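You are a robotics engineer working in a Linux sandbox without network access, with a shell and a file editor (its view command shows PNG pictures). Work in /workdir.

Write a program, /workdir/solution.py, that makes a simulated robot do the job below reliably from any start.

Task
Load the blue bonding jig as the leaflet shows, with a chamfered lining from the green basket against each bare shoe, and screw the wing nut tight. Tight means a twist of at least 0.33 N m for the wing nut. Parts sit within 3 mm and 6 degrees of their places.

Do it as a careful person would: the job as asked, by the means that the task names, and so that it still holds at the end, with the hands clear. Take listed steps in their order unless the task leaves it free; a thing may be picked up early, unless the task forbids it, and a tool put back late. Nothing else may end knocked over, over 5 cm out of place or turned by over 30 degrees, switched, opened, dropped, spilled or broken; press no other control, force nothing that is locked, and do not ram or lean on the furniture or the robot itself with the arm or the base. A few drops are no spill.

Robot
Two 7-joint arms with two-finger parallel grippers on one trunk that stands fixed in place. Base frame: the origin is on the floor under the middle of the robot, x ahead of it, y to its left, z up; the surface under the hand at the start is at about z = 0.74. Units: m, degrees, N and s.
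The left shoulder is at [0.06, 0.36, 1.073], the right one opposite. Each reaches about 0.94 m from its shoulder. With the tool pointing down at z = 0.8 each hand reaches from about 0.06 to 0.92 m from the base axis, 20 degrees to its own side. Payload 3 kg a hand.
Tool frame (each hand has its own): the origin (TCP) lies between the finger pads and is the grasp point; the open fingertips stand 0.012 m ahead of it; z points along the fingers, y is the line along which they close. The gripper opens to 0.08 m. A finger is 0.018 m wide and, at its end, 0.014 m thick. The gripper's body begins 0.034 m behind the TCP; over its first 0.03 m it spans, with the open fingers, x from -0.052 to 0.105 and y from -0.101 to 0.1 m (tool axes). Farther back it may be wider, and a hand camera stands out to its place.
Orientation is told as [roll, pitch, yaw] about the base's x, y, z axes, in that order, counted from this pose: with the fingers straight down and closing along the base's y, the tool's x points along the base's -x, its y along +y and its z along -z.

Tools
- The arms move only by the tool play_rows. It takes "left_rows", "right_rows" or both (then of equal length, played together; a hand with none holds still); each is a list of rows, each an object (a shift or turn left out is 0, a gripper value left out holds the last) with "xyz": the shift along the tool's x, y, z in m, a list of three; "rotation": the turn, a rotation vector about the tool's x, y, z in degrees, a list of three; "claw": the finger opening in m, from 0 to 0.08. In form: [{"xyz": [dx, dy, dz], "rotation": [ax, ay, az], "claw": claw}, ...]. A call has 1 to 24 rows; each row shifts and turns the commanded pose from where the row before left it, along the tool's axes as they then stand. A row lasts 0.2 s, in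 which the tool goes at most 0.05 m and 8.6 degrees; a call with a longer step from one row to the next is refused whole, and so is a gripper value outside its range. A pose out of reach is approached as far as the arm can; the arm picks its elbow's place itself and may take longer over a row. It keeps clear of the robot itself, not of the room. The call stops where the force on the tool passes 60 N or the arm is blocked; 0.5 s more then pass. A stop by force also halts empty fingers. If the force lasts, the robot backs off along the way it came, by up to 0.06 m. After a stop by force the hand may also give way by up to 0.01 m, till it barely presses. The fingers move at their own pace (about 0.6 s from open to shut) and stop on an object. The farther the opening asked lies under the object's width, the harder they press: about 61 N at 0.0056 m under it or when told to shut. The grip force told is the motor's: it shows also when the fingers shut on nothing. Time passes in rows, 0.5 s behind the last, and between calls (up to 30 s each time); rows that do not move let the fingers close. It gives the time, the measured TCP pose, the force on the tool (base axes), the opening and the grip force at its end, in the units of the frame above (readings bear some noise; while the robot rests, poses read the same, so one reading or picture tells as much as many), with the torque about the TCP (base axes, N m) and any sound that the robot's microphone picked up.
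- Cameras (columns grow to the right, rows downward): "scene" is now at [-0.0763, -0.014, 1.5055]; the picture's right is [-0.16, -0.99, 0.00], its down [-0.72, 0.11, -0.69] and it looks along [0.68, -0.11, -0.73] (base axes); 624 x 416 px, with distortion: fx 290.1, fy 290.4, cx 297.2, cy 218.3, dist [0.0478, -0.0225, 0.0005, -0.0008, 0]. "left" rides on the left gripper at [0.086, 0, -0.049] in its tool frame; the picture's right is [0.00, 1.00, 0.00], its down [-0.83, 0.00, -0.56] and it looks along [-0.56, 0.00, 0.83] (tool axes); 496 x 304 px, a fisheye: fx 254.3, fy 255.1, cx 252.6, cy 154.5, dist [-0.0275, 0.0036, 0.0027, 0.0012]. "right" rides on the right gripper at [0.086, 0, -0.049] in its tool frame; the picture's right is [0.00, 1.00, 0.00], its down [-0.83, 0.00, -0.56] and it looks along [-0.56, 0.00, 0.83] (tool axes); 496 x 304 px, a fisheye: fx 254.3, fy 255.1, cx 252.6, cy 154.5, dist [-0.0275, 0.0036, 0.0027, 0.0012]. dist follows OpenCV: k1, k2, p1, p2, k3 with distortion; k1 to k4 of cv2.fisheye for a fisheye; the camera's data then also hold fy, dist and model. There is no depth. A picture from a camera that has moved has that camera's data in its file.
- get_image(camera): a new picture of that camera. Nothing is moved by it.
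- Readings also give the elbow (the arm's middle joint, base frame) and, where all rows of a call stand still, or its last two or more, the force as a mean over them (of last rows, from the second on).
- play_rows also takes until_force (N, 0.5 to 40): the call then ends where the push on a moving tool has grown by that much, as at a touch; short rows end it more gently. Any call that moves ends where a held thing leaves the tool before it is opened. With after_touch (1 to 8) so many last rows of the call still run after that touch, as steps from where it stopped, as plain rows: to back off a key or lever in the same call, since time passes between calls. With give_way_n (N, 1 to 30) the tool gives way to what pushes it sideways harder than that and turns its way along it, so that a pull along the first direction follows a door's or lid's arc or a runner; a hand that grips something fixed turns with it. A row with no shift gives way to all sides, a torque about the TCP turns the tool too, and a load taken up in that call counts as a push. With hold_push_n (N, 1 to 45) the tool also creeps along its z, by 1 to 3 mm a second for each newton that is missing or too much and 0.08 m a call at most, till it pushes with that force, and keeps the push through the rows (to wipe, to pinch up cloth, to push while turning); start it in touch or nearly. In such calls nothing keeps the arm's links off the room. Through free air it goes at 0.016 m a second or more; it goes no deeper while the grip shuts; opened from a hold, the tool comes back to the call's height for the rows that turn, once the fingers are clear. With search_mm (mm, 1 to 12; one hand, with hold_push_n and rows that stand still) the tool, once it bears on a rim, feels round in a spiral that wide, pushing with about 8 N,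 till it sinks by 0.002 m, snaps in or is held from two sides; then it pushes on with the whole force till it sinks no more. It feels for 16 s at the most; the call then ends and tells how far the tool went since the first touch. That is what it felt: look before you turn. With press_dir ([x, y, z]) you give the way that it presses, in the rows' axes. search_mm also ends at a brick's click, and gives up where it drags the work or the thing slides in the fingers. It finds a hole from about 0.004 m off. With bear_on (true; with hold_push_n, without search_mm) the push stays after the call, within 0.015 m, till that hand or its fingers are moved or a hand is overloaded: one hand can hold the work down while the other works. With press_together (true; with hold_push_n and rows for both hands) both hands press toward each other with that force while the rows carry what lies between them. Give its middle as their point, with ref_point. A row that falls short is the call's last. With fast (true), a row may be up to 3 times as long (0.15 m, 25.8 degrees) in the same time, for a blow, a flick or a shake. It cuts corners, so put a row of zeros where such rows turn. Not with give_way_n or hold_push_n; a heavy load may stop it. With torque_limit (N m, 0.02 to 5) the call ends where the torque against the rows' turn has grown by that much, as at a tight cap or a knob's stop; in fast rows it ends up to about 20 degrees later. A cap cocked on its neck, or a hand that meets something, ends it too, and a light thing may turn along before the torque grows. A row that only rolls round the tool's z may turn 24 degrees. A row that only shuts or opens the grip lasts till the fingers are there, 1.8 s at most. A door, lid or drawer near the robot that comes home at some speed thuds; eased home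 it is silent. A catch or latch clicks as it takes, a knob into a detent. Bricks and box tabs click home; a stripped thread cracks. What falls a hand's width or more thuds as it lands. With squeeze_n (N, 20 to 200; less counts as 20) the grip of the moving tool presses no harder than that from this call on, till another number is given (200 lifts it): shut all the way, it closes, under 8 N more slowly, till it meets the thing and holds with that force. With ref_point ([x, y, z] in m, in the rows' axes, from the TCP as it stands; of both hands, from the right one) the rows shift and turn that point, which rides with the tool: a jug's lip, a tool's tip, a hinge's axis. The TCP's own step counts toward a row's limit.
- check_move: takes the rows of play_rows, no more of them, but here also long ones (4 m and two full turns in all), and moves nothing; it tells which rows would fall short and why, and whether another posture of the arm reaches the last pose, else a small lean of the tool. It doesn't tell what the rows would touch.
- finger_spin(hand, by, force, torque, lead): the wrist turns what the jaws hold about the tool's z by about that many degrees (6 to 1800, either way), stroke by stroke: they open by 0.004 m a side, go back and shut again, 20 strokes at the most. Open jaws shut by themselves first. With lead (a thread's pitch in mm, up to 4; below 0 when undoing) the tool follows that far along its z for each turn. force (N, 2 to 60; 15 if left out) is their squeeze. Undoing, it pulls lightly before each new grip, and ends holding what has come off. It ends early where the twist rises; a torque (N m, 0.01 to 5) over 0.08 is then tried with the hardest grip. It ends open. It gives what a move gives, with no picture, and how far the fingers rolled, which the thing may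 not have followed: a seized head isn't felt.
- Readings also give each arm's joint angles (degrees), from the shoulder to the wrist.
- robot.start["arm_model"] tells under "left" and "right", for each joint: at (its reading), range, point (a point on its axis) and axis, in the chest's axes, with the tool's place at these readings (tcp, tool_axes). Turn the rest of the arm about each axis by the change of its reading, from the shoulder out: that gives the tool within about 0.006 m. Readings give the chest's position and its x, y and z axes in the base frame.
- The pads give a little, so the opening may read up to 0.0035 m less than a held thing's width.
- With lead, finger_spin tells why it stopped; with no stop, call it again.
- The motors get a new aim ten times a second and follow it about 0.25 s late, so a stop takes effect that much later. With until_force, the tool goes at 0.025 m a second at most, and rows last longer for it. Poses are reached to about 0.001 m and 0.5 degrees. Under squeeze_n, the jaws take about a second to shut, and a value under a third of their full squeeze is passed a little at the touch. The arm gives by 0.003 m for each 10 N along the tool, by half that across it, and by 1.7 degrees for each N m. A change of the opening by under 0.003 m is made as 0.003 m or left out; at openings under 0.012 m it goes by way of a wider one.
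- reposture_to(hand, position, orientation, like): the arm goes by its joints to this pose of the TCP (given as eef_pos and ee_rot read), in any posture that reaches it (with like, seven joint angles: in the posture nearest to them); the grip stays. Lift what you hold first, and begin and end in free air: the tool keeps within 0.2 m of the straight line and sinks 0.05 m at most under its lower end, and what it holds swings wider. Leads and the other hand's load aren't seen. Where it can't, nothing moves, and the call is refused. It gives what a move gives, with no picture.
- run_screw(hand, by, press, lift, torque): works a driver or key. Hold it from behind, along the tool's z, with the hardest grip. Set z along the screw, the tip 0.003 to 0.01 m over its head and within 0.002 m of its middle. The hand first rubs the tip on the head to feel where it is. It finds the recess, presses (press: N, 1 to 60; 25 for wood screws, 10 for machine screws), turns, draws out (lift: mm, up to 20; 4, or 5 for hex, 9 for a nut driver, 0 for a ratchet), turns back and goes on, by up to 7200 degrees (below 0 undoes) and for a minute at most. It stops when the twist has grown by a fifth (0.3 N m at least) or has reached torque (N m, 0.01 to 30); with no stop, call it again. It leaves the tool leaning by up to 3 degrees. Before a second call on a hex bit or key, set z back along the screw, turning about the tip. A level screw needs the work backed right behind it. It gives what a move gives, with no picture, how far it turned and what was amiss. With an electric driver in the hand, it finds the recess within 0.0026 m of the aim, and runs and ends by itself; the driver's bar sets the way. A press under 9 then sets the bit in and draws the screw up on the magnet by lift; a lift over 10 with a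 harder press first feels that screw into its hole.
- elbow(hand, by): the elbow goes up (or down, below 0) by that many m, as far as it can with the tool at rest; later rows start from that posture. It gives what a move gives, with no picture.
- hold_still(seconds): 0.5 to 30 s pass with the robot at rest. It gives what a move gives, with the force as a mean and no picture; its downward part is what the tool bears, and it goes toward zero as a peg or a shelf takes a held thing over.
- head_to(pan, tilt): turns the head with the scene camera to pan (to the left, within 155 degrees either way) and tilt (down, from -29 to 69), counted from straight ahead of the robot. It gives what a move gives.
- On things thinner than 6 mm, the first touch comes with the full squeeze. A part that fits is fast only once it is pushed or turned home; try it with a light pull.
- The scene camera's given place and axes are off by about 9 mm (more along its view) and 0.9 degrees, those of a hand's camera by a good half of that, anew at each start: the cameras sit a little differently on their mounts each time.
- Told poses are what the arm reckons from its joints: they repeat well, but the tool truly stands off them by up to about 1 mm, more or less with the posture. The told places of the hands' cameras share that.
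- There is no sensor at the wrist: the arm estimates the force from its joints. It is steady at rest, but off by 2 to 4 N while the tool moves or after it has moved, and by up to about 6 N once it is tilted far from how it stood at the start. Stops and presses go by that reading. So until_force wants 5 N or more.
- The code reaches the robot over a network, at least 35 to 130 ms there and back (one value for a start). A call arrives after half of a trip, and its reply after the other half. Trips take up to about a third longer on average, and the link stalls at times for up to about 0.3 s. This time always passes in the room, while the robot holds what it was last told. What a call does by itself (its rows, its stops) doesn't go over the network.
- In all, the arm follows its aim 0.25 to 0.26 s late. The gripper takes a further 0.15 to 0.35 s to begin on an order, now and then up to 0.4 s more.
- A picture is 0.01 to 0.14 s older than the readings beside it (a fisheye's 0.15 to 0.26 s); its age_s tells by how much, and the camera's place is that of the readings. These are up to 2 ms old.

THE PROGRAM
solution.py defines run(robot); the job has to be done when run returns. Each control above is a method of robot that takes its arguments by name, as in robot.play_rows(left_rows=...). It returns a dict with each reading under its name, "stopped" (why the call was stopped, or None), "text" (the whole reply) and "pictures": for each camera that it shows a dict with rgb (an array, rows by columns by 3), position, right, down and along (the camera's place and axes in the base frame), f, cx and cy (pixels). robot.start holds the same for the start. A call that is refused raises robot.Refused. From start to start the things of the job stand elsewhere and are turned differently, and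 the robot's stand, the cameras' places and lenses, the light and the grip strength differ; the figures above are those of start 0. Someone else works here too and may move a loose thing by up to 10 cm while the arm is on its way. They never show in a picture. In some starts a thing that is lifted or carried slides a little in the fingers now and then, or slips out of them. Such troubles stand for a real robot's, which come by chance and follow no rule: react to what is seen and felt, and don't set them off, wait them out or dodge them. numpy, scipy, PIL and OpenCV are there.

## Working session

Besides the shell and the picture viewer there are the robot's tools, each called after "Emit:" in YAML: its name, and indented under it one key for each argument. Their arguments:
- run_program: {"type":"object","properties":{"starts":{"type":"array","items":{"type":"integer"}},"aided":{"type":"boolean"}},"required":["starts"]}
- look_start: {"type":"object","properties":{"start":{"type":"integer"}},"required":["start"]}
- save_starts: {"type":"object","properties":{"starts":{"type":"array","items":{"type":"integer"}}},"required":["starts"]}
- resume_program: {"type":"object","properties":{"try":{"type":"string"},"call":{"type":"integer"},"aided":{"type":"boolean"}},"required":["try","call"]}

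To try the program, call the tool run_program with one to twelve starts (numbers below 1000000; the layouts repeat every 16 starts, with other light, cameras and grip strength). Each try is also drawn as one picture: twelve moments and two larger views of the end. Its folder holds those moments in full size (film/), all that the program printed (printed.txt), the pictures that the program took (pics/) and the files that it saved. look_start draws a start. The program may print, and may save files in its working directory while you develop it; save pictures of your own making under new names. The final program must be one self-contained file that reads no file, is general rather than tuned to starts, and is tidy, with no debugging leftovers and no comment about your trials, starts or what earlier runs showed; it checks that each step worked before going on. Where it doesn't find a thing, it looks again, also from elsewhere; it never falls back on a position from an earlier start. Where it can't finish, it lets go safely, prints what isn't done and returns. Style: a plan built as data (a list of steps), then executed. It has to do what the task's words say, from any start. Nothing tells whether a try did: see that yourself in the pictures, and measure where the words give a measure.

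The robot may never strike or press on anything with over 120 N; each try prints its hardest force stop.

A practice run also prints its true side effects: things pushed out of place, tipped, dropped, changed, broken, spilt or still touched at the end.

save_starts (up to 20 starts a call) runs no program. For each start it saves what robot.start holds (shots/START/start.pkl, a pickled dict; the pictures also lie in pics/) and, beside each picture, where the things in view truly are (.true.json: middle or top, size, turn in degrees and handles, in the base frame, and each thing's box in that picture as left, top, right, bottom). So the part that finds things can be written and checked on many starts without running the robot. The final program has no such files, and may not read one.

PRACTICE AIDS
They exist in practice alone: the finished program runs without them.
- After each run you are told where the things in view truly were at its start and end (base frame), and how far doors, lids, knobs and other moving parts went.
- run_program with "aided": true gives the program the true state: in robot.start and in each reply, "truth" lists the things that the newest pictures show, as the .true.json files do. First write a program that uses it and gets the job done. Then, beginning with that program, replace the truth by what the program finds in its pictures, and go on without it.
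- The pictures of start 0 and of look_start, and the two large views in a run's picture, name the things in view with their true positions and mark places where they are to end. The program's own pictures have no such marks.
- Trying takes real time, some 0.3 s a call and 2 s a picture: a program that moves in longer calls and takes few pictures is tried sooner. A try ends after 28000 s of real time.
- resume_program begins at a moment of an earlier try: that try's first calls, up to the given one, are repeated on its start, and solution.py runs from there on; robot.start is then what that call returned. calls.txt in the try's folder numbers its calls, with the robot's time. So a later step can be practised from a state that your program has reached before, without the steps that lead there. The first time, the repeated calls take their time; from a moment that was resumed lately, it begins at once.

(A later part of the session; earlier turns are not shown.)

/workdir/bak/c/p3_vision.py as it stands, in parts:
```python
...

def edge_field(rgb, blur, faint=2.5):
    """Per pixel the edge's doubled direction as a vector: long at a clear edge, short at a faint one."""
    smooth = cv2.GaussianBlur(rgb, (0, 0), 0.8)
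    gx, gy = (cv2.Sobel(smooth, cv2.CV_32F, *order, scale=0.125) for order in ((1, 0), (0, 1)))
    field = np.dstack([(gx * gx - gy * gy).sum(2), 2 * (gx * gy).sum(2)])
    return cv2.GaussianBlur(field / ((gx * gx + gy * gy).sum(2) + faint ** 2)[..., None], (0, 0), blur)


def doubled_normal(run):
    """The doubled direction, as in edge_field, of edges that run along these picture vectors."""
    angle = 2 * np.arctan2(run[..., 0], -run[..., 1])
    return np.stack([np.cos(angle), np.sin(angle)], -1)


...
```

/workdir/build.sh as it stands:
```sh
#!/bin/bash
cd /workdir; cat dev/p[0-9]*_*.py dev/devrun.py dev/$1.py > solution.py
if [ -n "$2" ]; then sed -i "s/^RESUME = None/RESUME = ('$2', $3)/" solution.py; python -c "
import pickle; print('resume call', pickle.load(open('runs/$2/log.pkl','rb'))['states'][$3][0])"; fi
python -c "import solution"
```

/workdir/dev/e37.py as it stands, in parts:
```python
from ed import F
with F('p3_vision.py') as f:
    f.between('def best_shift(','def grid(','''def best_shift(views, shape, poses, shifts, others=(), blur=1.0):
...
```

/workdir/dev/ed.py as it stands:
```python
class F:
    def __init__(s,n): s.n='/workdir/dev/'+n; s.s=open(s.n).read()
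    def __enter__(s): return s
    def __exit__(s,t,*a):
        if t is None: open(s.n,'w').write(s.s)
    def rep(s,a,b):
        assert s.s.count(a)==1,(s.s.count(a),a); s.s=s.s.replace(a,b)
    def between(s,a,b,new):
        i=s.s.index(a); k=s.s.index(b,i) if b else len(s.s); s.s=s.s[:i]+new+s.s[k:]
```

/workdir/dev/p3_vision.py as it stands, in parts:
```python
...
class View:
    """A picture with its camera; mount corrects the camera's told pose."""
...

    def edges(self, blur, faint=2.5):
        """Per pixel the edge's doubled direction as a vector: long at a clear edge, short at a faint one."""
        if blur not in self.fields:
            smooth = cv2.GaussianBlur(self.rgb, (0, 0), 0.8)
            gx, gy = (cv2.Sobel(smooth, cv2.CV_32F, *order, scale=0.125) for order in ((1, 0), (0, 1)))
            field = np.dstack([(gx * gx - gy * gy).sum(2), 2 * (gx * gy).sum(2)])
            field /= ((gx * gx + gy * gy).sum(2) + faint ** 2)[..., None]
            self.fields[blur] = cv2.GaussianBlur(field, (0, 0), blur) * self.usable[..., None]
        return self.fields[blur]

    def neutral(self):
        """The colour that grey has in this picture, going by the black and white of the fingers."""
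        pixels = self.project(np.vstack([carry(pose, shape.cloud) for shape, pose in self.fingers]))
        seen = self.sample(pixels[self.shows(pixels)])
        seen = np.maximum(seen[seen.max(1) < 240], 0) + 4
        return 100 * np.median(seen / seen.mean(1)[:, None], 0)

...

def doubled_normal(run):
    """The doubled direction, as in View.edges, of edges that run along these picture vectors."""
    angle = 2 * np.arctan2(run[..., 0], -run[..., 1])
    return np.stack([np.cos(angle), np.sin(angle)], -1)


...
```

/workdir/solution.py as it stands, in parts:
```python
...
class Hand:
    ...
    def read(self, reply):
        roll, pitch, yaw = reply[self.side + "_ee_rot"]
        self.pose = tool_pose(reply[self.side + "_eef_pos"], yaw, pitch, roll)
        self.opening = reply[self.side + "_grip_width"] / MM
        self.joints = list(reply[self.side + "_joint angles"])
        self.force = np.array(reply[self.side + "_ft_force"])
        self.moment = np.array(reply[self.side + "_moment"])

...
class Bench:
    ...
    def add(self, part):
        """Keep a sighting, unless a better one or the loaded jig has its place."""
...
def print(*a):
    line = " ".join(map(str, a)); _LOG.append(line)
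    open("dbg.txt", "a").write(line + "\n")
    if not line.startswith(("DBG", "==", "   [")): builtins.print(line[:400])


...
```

Emit:
run_program:
  starts: [39,41,43,46]
  aided: true

```text
start 39: the program ran to its end; ended at 7 s after 3 calls; force stops 0; side effects: none; picture: runs/031_start39/film.png
truly, at the start (base frame, m): clamp ring middle [0.817, -0.136, 0.739], turned 133.0 degrees; spreader cone middle [0.751, 0.139, 0.745], turned -49.0 degrees; chamfered lining middle [0.457, 0.086, 0.745], turned 48.0 degrees; bare clutch shoe middle [0.62, -0.201, 0.742], turned 69.0 degrees; chamfered lining middle [0.482, 0.137, 0.745], turned 55.0 degrees; bare clutch shoe middle [0.683, -0.172, 0.742], turned 49.0 degrees; chamfered lining middle [0.522, 0.175, 0.745], turned 62.0 degrees; bare clutch shoe middle [0.69, -0.278, 0.742], turned -175.0 degrees; thick washer middle [0.524, -0.101, 0.746], turned 155.0 degrees; wing nut middle [0.752, 0.002, 0.743], turned 146.0 degrees; washer rest middle [0.524, -0.101, 0.738], turned -25.0 degrees; green basket middle [0.487, 0.135, 0.77], turned 54.0 degrees; red-taped bundle middle [0.893, -0.268, 0.742], turned 125.0 degrees
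truly, at the end (base frame, m): clamp ring middle [0.817, -0.136, 0.739], turned 133.0 degrees; spreader cone middle [0.751, 0.139, 0.745], turned -49.0 degrees; chamfered lining middle [0.457, 0.086, 0.745], turned 48.0 degrees; bare clutch shoe middle [0.62, -0.201, 0.742], turned 69.0 degrees; chamfered lining middle [0.482, 0.137, 0.745], turned 55.0 degrees; bare clutch shoe middle [0.683, -0.172, 0.742], turned 49.0 degrees; chamfered lining middle [0.522, 0.175, 0.745], turned 62.0 degrees; bare clutch shoe middle [0.69, -0.278, 0.742], turned -175.0 degrees; thick washer middle [0.524, -0.101, 0.746], turned 155.0 degrees; wing nut middle [0.752, 0.002, 0.743], turned 146.0 degrees; door lever middle [0.576, 0.78, 1.013], turned to -0.0 degrees (shut 0.0, open 40.0); door middle [0.367, 0.979, 0.991], turned to 0.0 degrees (shut 0.0, open 100.0)
truly, parts that move: door lever turns from 0 (shut) to 40 (open) degrees: -0 at the start, -0 to -0 on the way, -0 at the end; door turns from 0 (shut) to 100 (open) degrees: 0 at the start, 0 to 0 on the way, 0 at the end
Traceback (most recent call last):
  File "solution.py", line 2016, in run
    if not job.carry_out(*step):
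           ~~~~~~~~~~~~~^^^^^^^
  File "solution.py", line 1895, in carry_out
    getattr(self, action)(*arguments)
    ~~~~~~~~~~~~~~~~~~~~~^^^^^^^^^^^^
  File "solution.py", line 1478, in get_bearings
    self.map_room()
    ~~~~~~~~~~~~~^^
  File "solution.py", line 1490, in map_room
CRASH ^^^^^^^^^^^^^^^^^^^^^^^^^^^^^^^^^^^^^^^^^^^^^^^^^^^^^^^^^^^^^^^^^^^^^^^^^^^^^^^^^^^^^^^^^^^^^
  File "solution.py", line 574, in scan
    field = edge_field(image, 1.0) * cv2.erode(shown.astype(np.uint8), np.ones((7, 7)))[..., None]
            ^^^^^^^^^^
NameError: name 'edge_field' is not defined

start 41: the program ran to its end; ended at 7 s after 3 calls; force stops 0; side effects: none; picture: runs/031_start41/film.png
truly, at the start (base frame, m): clamp ring middle [0.625, -0.583, 0.745], turned 74.0 degrees; spreader cone middle [0.666, -0.336, 0.751], turned -5.0 degrees; chamfered lining middle [0.487, -0.189, 0.751], turned 0.0 degrees; bare clutch shoe middle [0.377, -0.491, 0.748], turned 173.0 degrees; chamfered lining middle [0.541, -0.173, 0.751], turned 7.0 degrees; bare clutch shoe middle [0.474, -0.528, 0.748], turned -84.0 degrees; chamfered lining middle [0.596, -0.177, 0.751], turned 14.0 degrees; bare clutch shoe middle [0.447, -0.622, 0.748], turned -43.0 degrees; thick washer middle [0.41, -0.39, 0.752], turned 112.0 degrees; wing nut middle [0.663, -0.467, 0.749], turned -176.0 degrees; washer rest middle [0.41, -0.39, 0.744], turned -68.0 degrees; green basket middle [0.543, -0.178, 0.776], turned 6.0 degrees; red-taped bundle middle [0.549, -0.737, 0.748], turned -97.0 degrees
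truly, at the end (base frame, m): clamp ring middle [0.625, -0.583, 0.745], turned 74.0 degrees; spreader cone middle [0.666, -0.336, 0.751], turned -5.0 degrees; chamfered lining middle [0.487, -0.189, 0.751], turned 0.0 degrees; bare clutch shoe middle [0.377, -0.491, 0.748], turned 173.0 degrees; chamfered lining middle [0.541, -0.173, 0.751], turned 7.0 degrees; bare clutch shoe middle [0.474, -0.528, 0.748], turned -84.0 degrees; chamfered lining middle [0.596, -0.177, 0.751], turned 14.0 degrees; bare clutch shoe middle [0.447, -0.622, 0.748], turned -43.0 degrees; thick washer middle [0.41, -0.39, 0.752], turned 112.0 degrees; wing nut middle [0.663, -0.467, 0.749], turned -176.0 degrees; red-taped bundle middle [0.549, -0.737, 0.748], turned -97.0 degrees; brown mailer left inner wall middle [0.515, -0.844, 0.739], turned to 0.0 degrees (shut 90.0, open 0.0); washer rest middle [0.41, -0.39, 0.744], turned -68.0 degrees; brown mailer left front ear middle [0.435, -0.919, 0.739], turned to -0.0 degrees (shut 90.0, open 0.0)
truly, parts that move: brown mailer left inner wall turns from 90 (shut) to 0 (open) degrees: 0 at the start, 0 to 0 on the way, 0 at the end; brown mailer left front ear turns from 90 (shut) to 0 (open) degrees: -0 at the start, -0 to -0 on the way, -0 at the end
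Traceback (most recent call last):
  File "solution.py", line 2016, in run
    if not job.carry_out(*step):
           ~~~~~~~~~~~~~^^^^^^^
  File "solution.py", line 1895, in carry_out
    getattr(self, action)(*arguments)
    ~~~~~~~~~~~~~~~~~~~~~^^^^^^^^^^^^
  File "solution.py", line 1478, in get_bearings
    self.map_room()
    ~~~~~~~~~~~~~^^
  File "solution.py", line 1490, in map_room
CRASH ^^^^^^^^^^^^^^^^^^^^^^^^^^^^^^^^^^^^^^^^^^^^^^^^^^^^^^^^^^^^^^^^^^^^^^^^^^^^^^^^^^^^^^^^^^^^^
  File "solution.py", line 574, in scan
    field = edge_field(image, 1.0) * cv2.erode(shown.astype(np.uint8), np.ones((7, 7)))[..., None]
            ^^^^^^^^^^
NameError: name 'edge_field' is not defined

start 43: the program ran to its end; ended at 7 s after 3 calls; force stops 0; side effects: none; picture: runs/031_start43/film.png
truly, at the start (base frame, m): clamp ring middle [0.775, -0.111, 0.738], turned 28.0 degrees; spreader cone middle [0.656, 0.119, 0.744], turned -133.0 degrees; chamfered lining middle [0.382, 0.129, 0.744], turned 30.0 degrees; bare clutch shoe middle [0.594, -0.13, 0.741], turned 67.0 degrees; chamfered lining middle [0.42, 0.17, 0.744], turned 37.0 degrees; bare clutch shoe middle [0.667, -0.199, 0.741], turned 37.0 degrees; chamfered lining middle [0.471, 0.194, 0.744], turned 44.0 degrees; bare clutch shoe middle [0.689, -0.339, 0.741], turned -129.0 degrees; thick washer middle [0.444, -0.034, 0.745], turned 160.0 degrees; wing nut middle [0.664, -0.065, 0.742], turned 30.0 degrees; green basket middle [0.425, 0.167, 0.769], turned 36.0 degrees; washer rest middle [0.444, -0.034, 0.737], turned -20.0 degrees; red-taped bundle middle [0.793, -0.265, 0.741], turned 117.0 degrees
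truly, at the end (base frame, m): clamp ring middle [0.775, -0.111, 0.738], turned 28.0 degrees; spreader cone middle [0.656, 0.119, 0.744], turned -133.0 degrees; chamfered lining middle [0.382, 0.129, 0.744], turned 30.0 degrees; bare clutch shoe middle [0.594, -0.13, 0.741], turned 67.0 degrees; chamfered lining middle [0.42, 0.17, 0.744], turned 37.0 degrees; bare clutch shoe middle [0.667, -0.199, 0.741], turned 37.0 degrees; chamfered lining middle [0.471, 0.194, 0.744], turned 44.0 degrees; bare clutch shoe middle [0.689, -0.339, 0.741], turned -129.0 degrees; thick washer middle [0.444, -0.034, 0.745], turned 160.0 degrees; wing nut middle [0.664, -0.065, 0.742], turned 30.0 degrees; door lever middle [0.622, 0.816, 1.012], turned to -0.0 degrees (shut 0.0, open 40.0); door middle [0.442, 1.042, 0.99], turned to 0.0 degrees (shut 0.0, open 100.0)
truly, parts that move: door lever turns from 0 (shut) to 40 (open) degrees: -0 at the start, -0 to -0 on the way, -0 at the end; door turns from 0 (shut) to 100 (open) degrees: 0 at the start, 0 to 0 on the way, 0 at the end
Traceback (most recent call last):
  File "solution.py", line 2016, in run
    if not job.carry_out(*step):
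           ~~~~~~~~~~~~~^^^^^^^
  File "solution.py", line 1895, in carry_out
    getattr(self, action)(*arguments)
    ~~~~~~~~~~~~~~~~~~~~~^^^^^^^^^^^^
  File "solution.py", line 1478, in get_bearings
    self.map_room()
    ~~~~~~~~~~~~~^^
  File "solution.py", line 1490, in map_room
CRASH ^^^^^^^^^^^^^^^^^^^^^^^^^^^^^^^^^^^^^^^^^^^^^^^^^^^^^^^^^^^^^^^^^^^^^^^^^^^^^^^^^^^^^^^^^^^^^
  File "solution.py", line 574, in scan
    field = edge_field(image, 1.0) * cv2.erode(shown.astype(np.uint8), np.ones((7, 7)))[..., None]
            ^^^^^^^^^^
NameError: name 'edge_field' is not defined

start 46: the program ran to its end; ended at 7 s after 3 calls; force stops 0; side effects: none; picture: runs/031_start46/film.png
truly, at the start (base frame, m): clamp ring middle [0.592, -0.239, 0.749], turned -45.0 degrees; spreader cone middle [0.617, 0.044, 0.755], turned 65.0 degrees; chamfered lining middle [0.444, 0.215, 0.755], turned -5.0 degrees; bare clutch shoe middle [0.424, -0.167, 0.752], turned -89.0 degrees; chamfered lining middle [0.499, 0.226, 0.755], turned 2.0 degrees; bare clutch shoe middle [0.349, -0.213, 0.752], turned -1.0 degrees; chamfered lining middle [0.554, 0.217, 0.755], turned 9.0 degrees; bare clutch shoe middle [0.437, -0.274, 0.752], turned 135.0 degrees; thick washer middle [0.371, -0.075, 0.756], turned 96.0 degrees; wing nut middle [0.64, -0.086, 0.753], turned -50.0 degrees; green basket middle [0.5, 0.221, 0.78], turned 1.0 degrees; blue-taped bundle middle [0.591, -0.421, 0.752], turned -101.0 degrees; red-taped bundle middle [0.471, -0.367, 0.752], turned 77.0 degrees; leaflet middle [0.811, 0.084, 0.874], turned -94.0 degrees; brown mailer left lid wing middle [0.602, -0.548, 0.743], turned to 0.0 degrees (shut 90.0, open 0.0); washer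 rest middle [0.371, -0.075, 0.748], turned -84.0 degrees
truly, at the end (base frame, m): clamp ring middle [0.592, -0.239, 0.749], turned -45.0 degrees; spreader cone middle [0.617, 0.044, 0.755], turned 65.0 degrees; chamfered lining middle [0.444, 0.215, 0.755], turned -5.0 degrees; bare clutch shoe middle [0.424, -0.167, 0.752], turned -89.0 degrees; chamfered lining middle [0.499, 0.226, 0.755], turned 2.0 degrees; bare clutch shoe middle [0.349, -0.213, 0.752], turned -1.0 degrees; chamfered lining middle [0.554, 0.217, 0.755], turned 9.0 degrees; bare clutch shoe middle [0.437, -0.274, 0.752], turned 135.0 degrees; thick washer middle [0.371, -0.075, 0.756], turned 96.0 degrees; wing nut middle [0.64, -0.086, 0.753], turned -50.0 degrees; brown mailer front wall middle [0.336, -0.651, 0.743], turned to 0.0 degrees (shut 90.0, open 0.0); brown mailer right front ear middle [0.335, -0.77, 0.743], turned to -0.0 degrees (shut 90.0, open 0.0); brown mailer middle [0.424, -0.653, 0.743], turned -91.0 degrees; brown mailer left front ear middle [0.34, -0.532, 0.743], turned to -0.0 degrees (shut 90.0, open 0.0); brown mailer right outer wall middle [0.421, -0.778, 0.743], turned to 0.0 degrees (shut 90.0, open 0.0); brown mailer left outer wall middle [0.426, -0.528, 0.743], turned to 0.0 degrees (shut 90.0, open 0.0)
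truly, parts that move: brown mailer left lid wing turns from 90 (shut) to 0 (open) degrees: 0 at the start, 0 to 0 on the way, 0 at the end; brown mailer front wall turns from 90 (shut) to 0 (open) degrees: 0 at the start, 0 to 0 on the way, 0 at the end; brown mailer left front ear turns from 90 (shut) to 0 (open) degrees: -0 at the start, -0 to -0 on the way, -0 at the end; brown mailer right outer wall turns from 90 (shut) to 0 (open) degrees: 0 at the start, 0 to 0 on the way, 0 at the end; brown mailer left outer wall turns from 90 (shut) to 0 (open) degrees: 0 at the start, 0 to 0 on the way, 0 at the end; brown mailer left wall top turns from 90 (shut) to 0 (open) degrees: 0 at the start, 0 to 0 on the way, 0 at the end; brown mailer right front ear turns from 90 (shut) to 0 (open) degrees: -0 at the start, -0 to -0 on the way, -0 at the end
Traceback (most recent call last):
  File "solution.py", line 2016, in run
    if not job.carry_out(*step):
           ~~~~~~~~~~~~~^^^^^^^
  File "solution.py", line 1895, in carry_out
    getattr(self, action)(*arguments)
    ~~~~~~~~~~~~~~~~~~~~~^^^^^^^^^^^^
  File "solution.py", line 1478, in get_bearings
    self.map_room()
    ~~~~~~~~~~~~~^^
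  File "solution.py", line 1490, in map_room
CRASH ^^^^^^^^^^^^^^^^^^^^^^^^^^^^^^^^^^^^^^^^^^^^^^^^^^^^^^^^^^^^^^^^^^^^^^^^^^^^^^^^^^^^^^^^^^^^^
  File "solution.py", line 574, in scan
    field = edge_field(image, 1.0) * cv2.erode(shown.astype(np.uint8), np.ones((7, 7)))[..., None]
            ^^^^^^^^^^
NameError: name 'edge_field' is not defined
```

```bash
cd /workdir/dev; python - <<'E'
from ed import F
with F('p3_vision.py') as f:
    f.between('    def edges(self, blur','    def neutral(','''    def edges(self, blur):
        if blur not in self.fields:
            self.fields[blur] = edge_field(self.rgb, blur) * self.usable[..., None]
        return self.fields[blur]

''')
    f.rep('as in View.edges, of','as in edge_field, of')
    f.rep('def doubled_normal(','''def edge_field(rgb, blur, faint=2.5):
    """Per pixel the edge's doubled direction as a vector: long at a clear edge, short at a faint one."""
    smooth = cv2.GaussianBlur(rgb, (0, 0), 0.8)
    gx, gy = (cv2.Sobel(smooth, cv2.CV_32F, *order, scale=0.125) for order in ((1, 0), (0, 1)))
    field = np.dstack([(gx * gx - gy * gy).sum(2), 2 * (gx * gy).sum(2)])
    return cv2.GaussianBlur(field / ((gx * gx + gy * gy).sum(2) + faint ** 2)[..., None], (0, 0), blur)


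def doubled_normal(''')
E
cat > lint.py <<'E'
import ast,builtins,symtable,sys,re
src=open('/workdir/solution.py').read(); top=symtable.symtable(src,'s','exec')
defined={s.get_name() for s in top.get_symbols() if s.is_assigned() or s.is_imported()}; used=set()
def walk(t):
    for s in t.get_symbols():
        if s.is_referenced() and (s.is_global() or t is top): used.add(s.get_name())
    for c in t.get_children(): walk(c)
walk(top)
bad=used-defined-set(dir(builtins))
if bad: print('UNDEFINED',bad)
if defined-used-{'run'}: print('unused',defined-used-{'run'})
tree=ast.parse(src); attrs={n.attr for n in ast.walk(tree) if isinstance(n,ast.Attribute) and isinstance(n.ctx,ast.Load)}
for c in tree.body:
    if isinstance(c,ast.ClassDef):
        mine={f.name for f in c.body if isinstance(f,ast.FunctionDef)}|{n.attr for n in ast.walk(c) if isinstance(n,ast.Attribute) and isinstance(n.ctx,ast.Store)}|{n.id for s in c.body if not isinstance(s,ast.FunctionDef) for n in ast.walk(s) if isinstance(n,ast.Name) and isinstance(n.ctx,ast.Store)}
        un={m for m in mine if m not in attrs and not m.startswith('__') and f'"{m}"' not in src}
        if un: print('unused in',c.name,un)
        miss={n.attr for n in ast.walk(c) if isinstance(n,ast.Attribute) and isinstance(n.value,ast.Name) and n.value.id=='self'}-mine
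        if miss: print('MISSING in',c.name,miss)
E
cd ..; echo 'python dev/lint.py' >> build.sh; ./build.sh t9
```

```text
unused {'WING'}
```

Emit:
run_program:
  starts: [39,41,43,46]
  aided: true

```text
start 39: the program ran to its end; ended at 1593 s after 838 calls; force stops 0; side effects: none; picture: runs/032_start39/film.png
truly, at the start (base frame, m): clamp ring middle [0.817, -0.136, 0.739], turned 133.0 degrees; spreader cone middle [0.751, 0.139, 0.745], turned -49.0 degrees; chamfered lining middle [0.457, 0.086, 0.745], turned 48.0 degrees; bare clutch shoe middle [0.62, -0.201, 0.742], turned 69.0 degrees; chamfered lining middle [0.482, 0.137, 0.745], turned 55.0 degrees; bare clutch shoe middle [0.683, -0.172, 0.742], turned 49.0 degrees; chamfered lining middle [0.522, 0.175, 0.745], turned 62.0 degrees; bare clutch shoe middle [0.69, -0.278, 0.742], turned -175.0 degrees; thick washer middle [0.524, -0.101, 0.746], turned 155.0 degrees; wing nut middle [0.752, 0.002, 0.743], turned 146.0 degrees; washer rest middle [0.524, -0.101, 0.738], turned -25.0 degrees; green basket middle [0.487, 0.135, 0.77], turned 54.0 degrees; red-taped bundle middle [0.893, -0.268, 0.742], turned 125.0 degrees
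truly, at the end (base frame, m): clamp ring middle [0.646, -0.017, 0.753], turned 167.0 degrees; spreader cone middle [0.646, -0.016, 0.766], turned -153.0 degrees; chamfered lining middle [0.692, -0.028, 0.756], turned -15.0 degrees; bare clutch shoe middle [0.677, -0.025, 0.756], turned -14.0 degrees; chamfered lining middle [0.633, 0.028, 0.756], turned 108.0 degrees; bare clutch shoe middle [0.637, 0.014, 0.756], turned 107.0 degrees; chamfered lining middle [0.614, -0.051, 0.756], turned -133.0 degrees; bare clutch shoe middle [0.624, -0.04, 0.756], turned -134.0 degrees; thick washer middle [0.645, -0.017, 0.781], turned -128.0 degrees; wing nut middle [0.705, -0.085, 0.742], turned -123.0 degrees; door lever middle [0.576, 0.78, 1.013], turned to -0.0 degrees (shut 0.0, open 40.0); door middle [0.367, 0.979, 0.991], turned to 0.0 degrees (shut 0.0, open 100.0)
truly, parts that move: door lever turns from 0 (shut) to 40 (open) degrees: -0 at the start, -0 to -0 on the way, -0 at the end; door turns from 0 (shut) to 100 (open) degrees: 0 at the start, 0 to 0 on the way, 0 at the end; brown mailer left inner wall turns from 90 (shut) to 0 (open) degrees: 0 at the start, 0 to 0 on the way, 0 at the end; brown mailer left wall top turns from 90 (shut) to 0 (open) degrees: 0 at the start, 0 to 0 on the way, 0 at the end; brown mailer left front ear turns from 90 (shut) to 0 (open) degrees: -0 at the start, -0 to -0 on the way, -0 at the end; brown mailer left outer wall turns from 90 (shut) to 0 (open) degrees: 0 at the start, 0 to 0 on the way, 0 at the end
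Trouble: the right arm was held up: stopped in row 6 (right hand): the held thing left the tool; the commanded pose is now the measured one.
Trouble: the shoe slipped from the fingers.
Trouble: the right arm was held up: stopped in row 4 (right hand): the held thing left the tool; the commanded pose is now the measured one.
Trouble: the clamp ring slipped from the fingers.
Trouble: the right arm was held up: stopped in row 9 (right hand): the held thing left the tool; the commanded pose is now the measured one.
Trouble: the lining slipped from the fingers.
Trouble: the lining slipped from the fingers.
Trouble: no grip brings the lining to its seat.
Trouble: the lining slipped from the fingers.
Trouble: the spreader cone slipped from the fingers.
Trouble: the left arm was held up: stopped in row 3 (left hand): the held thing left the tool; the commanded pose is now the measured one.
Trouble: the washer slipped from the fingers.
Trouble: the wing nut slipped from the fingers.
Trouble: no hand can bring the wing nut to its seat.
Trouble: no hand can bring the wing nut to its seat.
Trouble: no hand can bring the wing nut to its seat.
Trouble: no hand can bring the wing nut to its seat.
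Trouble: no hand can bring the wing nut to its seat.
Trouble: no hand can bring the wing nut to its seat.
Trouble: no hand can bring the wing nut to its seat.
Trouble: no hand can bring the wing nut to its seat.
Trouble: no hand can bring the wing nut to its seat.
NOT DONE start the wing nut on its thread

start 41: the program ran to its end; ended at 999 s after 563 calls; force stops 0; side effects: none; picture: runs/032_start41/film.png
truly, at the start (base frame, m): clamp ring middle [0.625, -0.583, 0.745], turned 74.0 degrees; spreader cone middle [0.666, -0.336, 0.751], turned -5.0 degrees; chamfered lining middle [0.487, -0.189, 0.751], turned 0.0 degrees; bare clutch shoe middle [0.377, -0.491, 0.748], turned 173.0 degrees; chamfered lining middle [0.541, -0.173, 0.751], turned 7.0 degrees; bare clutch shoe middle [0.474, -0.528, 0.748], turned -84.0 degrees; chamfered lining middle [0.596, -0.177, 0.751], turned 14.0 degrees; bare clutch shoe middle [0.447, -0.622, 0.748], turned -43.0 degrees; thick washer middle [0.41, -0.39, 0.752], turned 112.0 degrees; wing nut middle [0.663, -0.467, 0.749], turned -176.0 degrees; washer rest middle [0.41, -0.39, 0.744], turned -68.0 degrees; green basket middle [0.543, -0.178, 0.776], turned 6.0 degrees; red-taped bundle middle [0.549, -0.737, 0.748], turned -97.0 degrees
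truly, at the end (base frame, m): clamp ring middle [0.529, -0.389, 0.759], turned 95.0 degrees; spreader cone middle [0.53, -0.389, 0.772], turned -56.0 degrees; chamfered lining middle [0.556, -0.427, 0.762], turned -57.0 degrees; bare clutch shoe middle [0.497, -0.392, 0.762], turned -175.0 degrees; chamfered lining middle [0.55, -0.345, 0.762], turned 66.0 degrees; bare clutch shoe middle [0.548, -0.415, 0.762], turned -56.0 degrees; chamfered lining middle [0.482, -0.392, 0.762], turned -176.0 degrees; bare clutch shoe middle [0.544, -0.359, 0.762], turned 65.0 degrees; thick washer middle [0.412, -0.404, 0.744], turned 72.0 degrees; wing nut middle [0.663, -0.467, 0.749], turned -176.0 degrees; red-taped bundle middle [0.549, -0.737, 0.748], turned -97.0 degrees; washer rest middle [0.388, -0.405, 0.744], turned -73.0 degrees; brown mailer left inner wall middle [0.515, -0.844, 0.739], turned to 0.0 degrees (shut 90.0, open 0.0); brown mailer left front ear middle [0.435, -0.919, 0.739], turned to -0.0 degrees (shut 90.0, open 0.0)
truly, parts that move: brown mailer left inner wall turns from 90 (shut) to 0 (open) degrees: 0 at the start, 0 to 0 on the way, 0 at the end; brown mailer left front ear turns from 90 (shut) to 0 (open) degrees: -0 at the start, -0 to -0 on the way, -0 at the end; brown mailer left wall top turns from 90 (shut) to 0 (open) degrees: 0 at the start, 0 to 0 on the way, 0 at the end; brown mailer left outer wall turns from 90 (shut) to 0 (open) degrees: 0 at the start, 0 to 0 on the way, 0 at the end; brown mailer left back ear turns from 90 (shut) to 0 (open) degrees: 0 at the start, 0 to 0 on the way, 0 at the end; brown mailer left lid wing turns from 90 (shut) to 0 (open) degrees: 0 at the start, 0 to 0 on the way, 0 at the end
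Trouble: the shoe slipped from the fingers.
Trouble: the clamp ring slipped from the fingers.
Trouble: the lining slipped from the fingers.
Trouble: the lining slipped from the fingers.
Trouble: the grip missed the lining.
Trouble: the lining slipped from the fingers.
Trouble: the spreader cone slipped from the fingers.
Trouble: the washer slipped from the fingers.
Trouble: no hand can bring the washer to its seat.
Trouble: no hand can bring the washer to its seat.
Trouble: no hand can bring the washer to its seat.
Trouble: no hand can bring the washer to its seat.
Trouble: no hand can bring the washer to its seat.
Trouble: no hand can bring the washer to its seat.
Trouble: no hand can bring the washer to its seat.
Trouble: no hand can bring the washer to its seat.
Trouble: no hand can bring the washer to its seat.
NOT DONE put the washer on the cone

start 43: the program ran to its end; ended at 1210 s after 645 calls; force stops 0; side effects: none; picture: runs/032_start43/film.png
truly, at the start (base frame, m): clamp ring middle [0.775, -0.111, 0.738], turned 28.0 degrees; spreader cone middle [0.656, 0.119, 0.744], turned -133.0 degrees; chamfered lining middle [0.382, 0.129, 0.744], turned 30.0 degrees; bare clutch shoe middle [0.594, -0.13, 0.741], turned 67.0 degrees; chamfered lining middle [0.42, 0.17, 0.744], turned 37.0 degrees; bare clutch shoe middle [0.667, -0.199, 0.741], turned 37.0 degrees; chamfered lining middle [0.471, 0.194, 0.744], turned 44.0 degrees; bare clutch shoe middle [0.689, -0.339, 0.741], turned -129.0 degrees; thick washer middle [0.444, -0.034, 0.745], turned 160.0 degrees; wing nut middle [0.664, -0.065, 0.742], turned 30.0 degrees; green basket middle [0.425, 0.167, 0.769], turned 36.0 degrees; washer rest middle [0.444, -0.034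, 0.737], turned -20.0 degrees; red-taped bundle middle [0.793, -0.265, 0.741], turned 117.0 degrees
truly, at the end (base frame, m): clamp ring middle [0.582, 0.018, 0.752], turned 58.0 degrees; spreader cone middle [0.582, 0.017, 0.765], turned -135.0 degrees; chamfered lining middle [0.575, 0.065, 0.755], turned 99.0 degrees; bare clutch shoe middle [0.578, 0.05, 0.755], turned 99.0 degrees; chamfered lining middle [0.626, 0.001, 0.755], turned -20.0 degrees; bare clutch shoe middle [0.557, -0.003, 0.755], turned -141.0 degrees; chamfered lining middle [0.545, -0.011, 0.755], turned -143.0 degrees; bare clutch shoe middle [0.613, 0.005, 0.755], turned -21.0 degrees; thick washer middle [0.582, 0.017, 0.78], turned 144.0 degrees; wing nut middle [0.582, 0.017, 0.793], turned 96.0 degrees; door lever middle [0.622, 0.816, 1.012], turned to -0.0 degrees (shut 0.0, open 40.0); door middle [0.442, 1.042, 0.99], turned to 0.0 degrees (shut 0.0, open 100.0)
truly, parts that move: door lever turns from 0 (shut) to 40 (open) degrees: -0 at the start, -0 to -0 on the way, -0 at the end; door turns from 0 (shut) to 100 (open) degrees: 0 at the start, 0 to 0 on the way, 0 at the end; brown mailer left inner wall turns from 90 (shut) to 0 (open) degrees: 0 at the start, 0 to 0 on the way, 0 at the end; brown mailer left wall top turns from 90 (shut) to 0 (open) degrees: 0 at the start, 0 to 0 on the way, 0 at the end; brown mailer left front ear turns from 90 (shut) to 0 (open) degrees: -0 at the start, -0 to -0 on the way, -0 at the end; brown mailer left outer wall turns from 90 (shut) to 0 (open) degrees: 0 at the start, 0 to 0 on the way, 0 at the end; brown mailer left back ear turns from 90 (shut) to 0 (open) degrees: 0 at the start, 0 to 0 on the way, 0 at the end
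Trouble: the shoe slipped from the fingers.
Trouble: the clamp ring slipped from the fingers.
Trouble: the right arm was held up: stopped in row 6 (right hand): the held thing left the tool; the commanded pose is now the measured one.
Trouble: the lining slipped from the fingers.
Trouble: the lining slipped from the fingers.
Trouble: the lining slipped from the fingers.
Trouble: the spreader cone slipped from the fingers.
Trouble: the washer slipped from the fingers.
Trouble: no hand can bring the washer to its seat.
Trouble: no hand can bring the washer to its seat.
Trouble: the wing nut slipped from the fingers.
ALL DONE

start 46: the program ran to its end; ended at 795 s after 321 calls; force stops 0; side effects: none; picture: runs/032_start46/film.png
truly, at the start (base frame, m): clamp ring middle [0.592, -0.239, 0.749], turned -45.0 degrees; spreader cone middle [0.617, 0.044, 0.755], turned 65.0 degrees; chamfered lining middle [0.444, 0.215, 0.755], turned -5.0 degrees; bare clutch shoe middle [0.424, -0.167, 0.752], turned -89.0 degrees; chamfered lining middle [0.499, 0.226, 0.755], turned 2.0 degrees; bare clutch shoe middle [0.349, -0.213, 0.752], turned -1.0 degrees; chamfered lining middle [0.554, 0.217, 0.755], turned 9.0 degrees; bare clutch shoe middle [0.437, -0.274, 0.752], turned 135.0 degrees; thick washer middle [0.371, -0.075, 0.756], turned 96.0 degrees; wing nut middle [0.64, -0.086, 0.753], turned -50.0 degrees; green basket middle [0.5, 0.221, 0.78], turned 1.0 degrees; blue-taped bundle middle [0.591, -0.421, 0.752], turned -101.0 degrees; red-taped bundle middle [0.471, -0.367, 0.752], turned 77.0 degrees; leaflet middle [0.811, 0.084, 0.874], turned -94.0 degrees; brown mailer left lid wing middle [0.602, -0.548, 0.743], turned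 to 0.0 degrees (shut 90.0, open 0.0); washer rest middle [0.371, -0.075, 0.748], turned -84.0 degrees
truly, at the end (base frame, m): clamp ring middle [0.49, -0.015, 0.763], turned -25.0 degrees; spreader cone middle [0.617, 0.044, 0.755], turned 65.0 degrees; chamfered lining middle [0.513, 0.025, 0.765], turned 59.0 degrees; bare clutch shoe middle [0.505, -0.043, 0.766], turned -61.0 degrees; chamfered lining middle [0.548, 0.178, 0.751], turned 134.0 degrees; bare clutch shoe middle [0.506, 0.013, 0.766], turned 58.0 degrees; chamfered lining middle [0.567, 0.222, 0.751], turned 134.0 degrees; bare clutch shoe middle [0.458, -0.014, 0.766], turned 178.0 degrees; thick washer middle [0.371, -0.075, 0.756], turned 96.0 degrees; wing nut middle [0.64, -0.086, 0.753], turned -50.0 degrees; brown mailer front wall middle [0.336, -0.651, 0.743], turned to 0.0 degrees (shut 90.0, open 0.0); brown mailer right front ear middle [0.335, -0.77, 0.743], turned to -0.0 degrees (shut 90.0, open 0.0); brown mailer middle [0.424, -0.653, 0.743], turned -91.0 degrees; brown mailer left front ear middle [0.34, -0.532, 0.743], turned to -0.0 degrees (shut 90.0, open 0.0); brown mailer right outer wall middle [0.421, -0.778, 0.743], turned to 0.0 degrees (shut 90.0, open 0.0); brown mailer left outer wall middle [0.426, -0.528, 0.743], turned to 0.0 degrees (shut 90.0, open 0.0)
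truly, parts that move: brown mailer left lid wing turns from 90 (shut) to 0 (open) degrees: 0 at the start, 0 to 0 on the way, 0 at the end; brown mailer front wall turns from 90 (shut) to 0 (open) degrees: 0 at the start, 0 to 0 on the way, 0 at the end; brown mailer left front ear turns from 90 (shut) to 0 (open) degrees: -0 at the start, -0 to -0 on the way, -0 at the end; brown mailer right outer wall turns from 90 (shut) to 0 (open) degrees: 0 at the start, 0 to 0 on the way, 0 at the end; brown mailer left outer wall turns from 90 (shut) to 0 (open) degrees: 0 at the start, 0 to 0 on the way, 0 at the end; brown mailer left wall top turns from 90 (shut) to 0 (open) degrees: 0 at the start, 0 to 0 on the way, 0 at the end; brown mailer right front ear turns from 90 (shut) to 0 (open) degrees: -0 at the start, -0 to -0 on the way, -0 at the end; brown mailer left inner wall turns from 90 (shut) to 0 (open) degrees: 0 at the start, 0 to 0 on the way, 0 at the end
Trouble: the shoe slipped from the fingers.
Trouble: the clamp ring slipped from the fingers.
Trouble: the lining slipped from the fingers.
Trouble: the grip missed the lining.
Trouble: no hand can bring the lining to its seat.
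Trouble: no hand can bring the lining to its seat.
Trouble: no hand can bring the lining to its seat.
Trouble: no hand can bring the lining to its seat.
Trouble: no hand can bring the lining to its seat.
Trouble: no hand can bring the lining to its seat.
Trouble: no hand can bring the lining to its seat.
Trouble: no hand can bring the lining to its seat.
Trouble: no hand can bring the lining to its seat.
NOT DONE stand the second lining between a shoe and the ring
```

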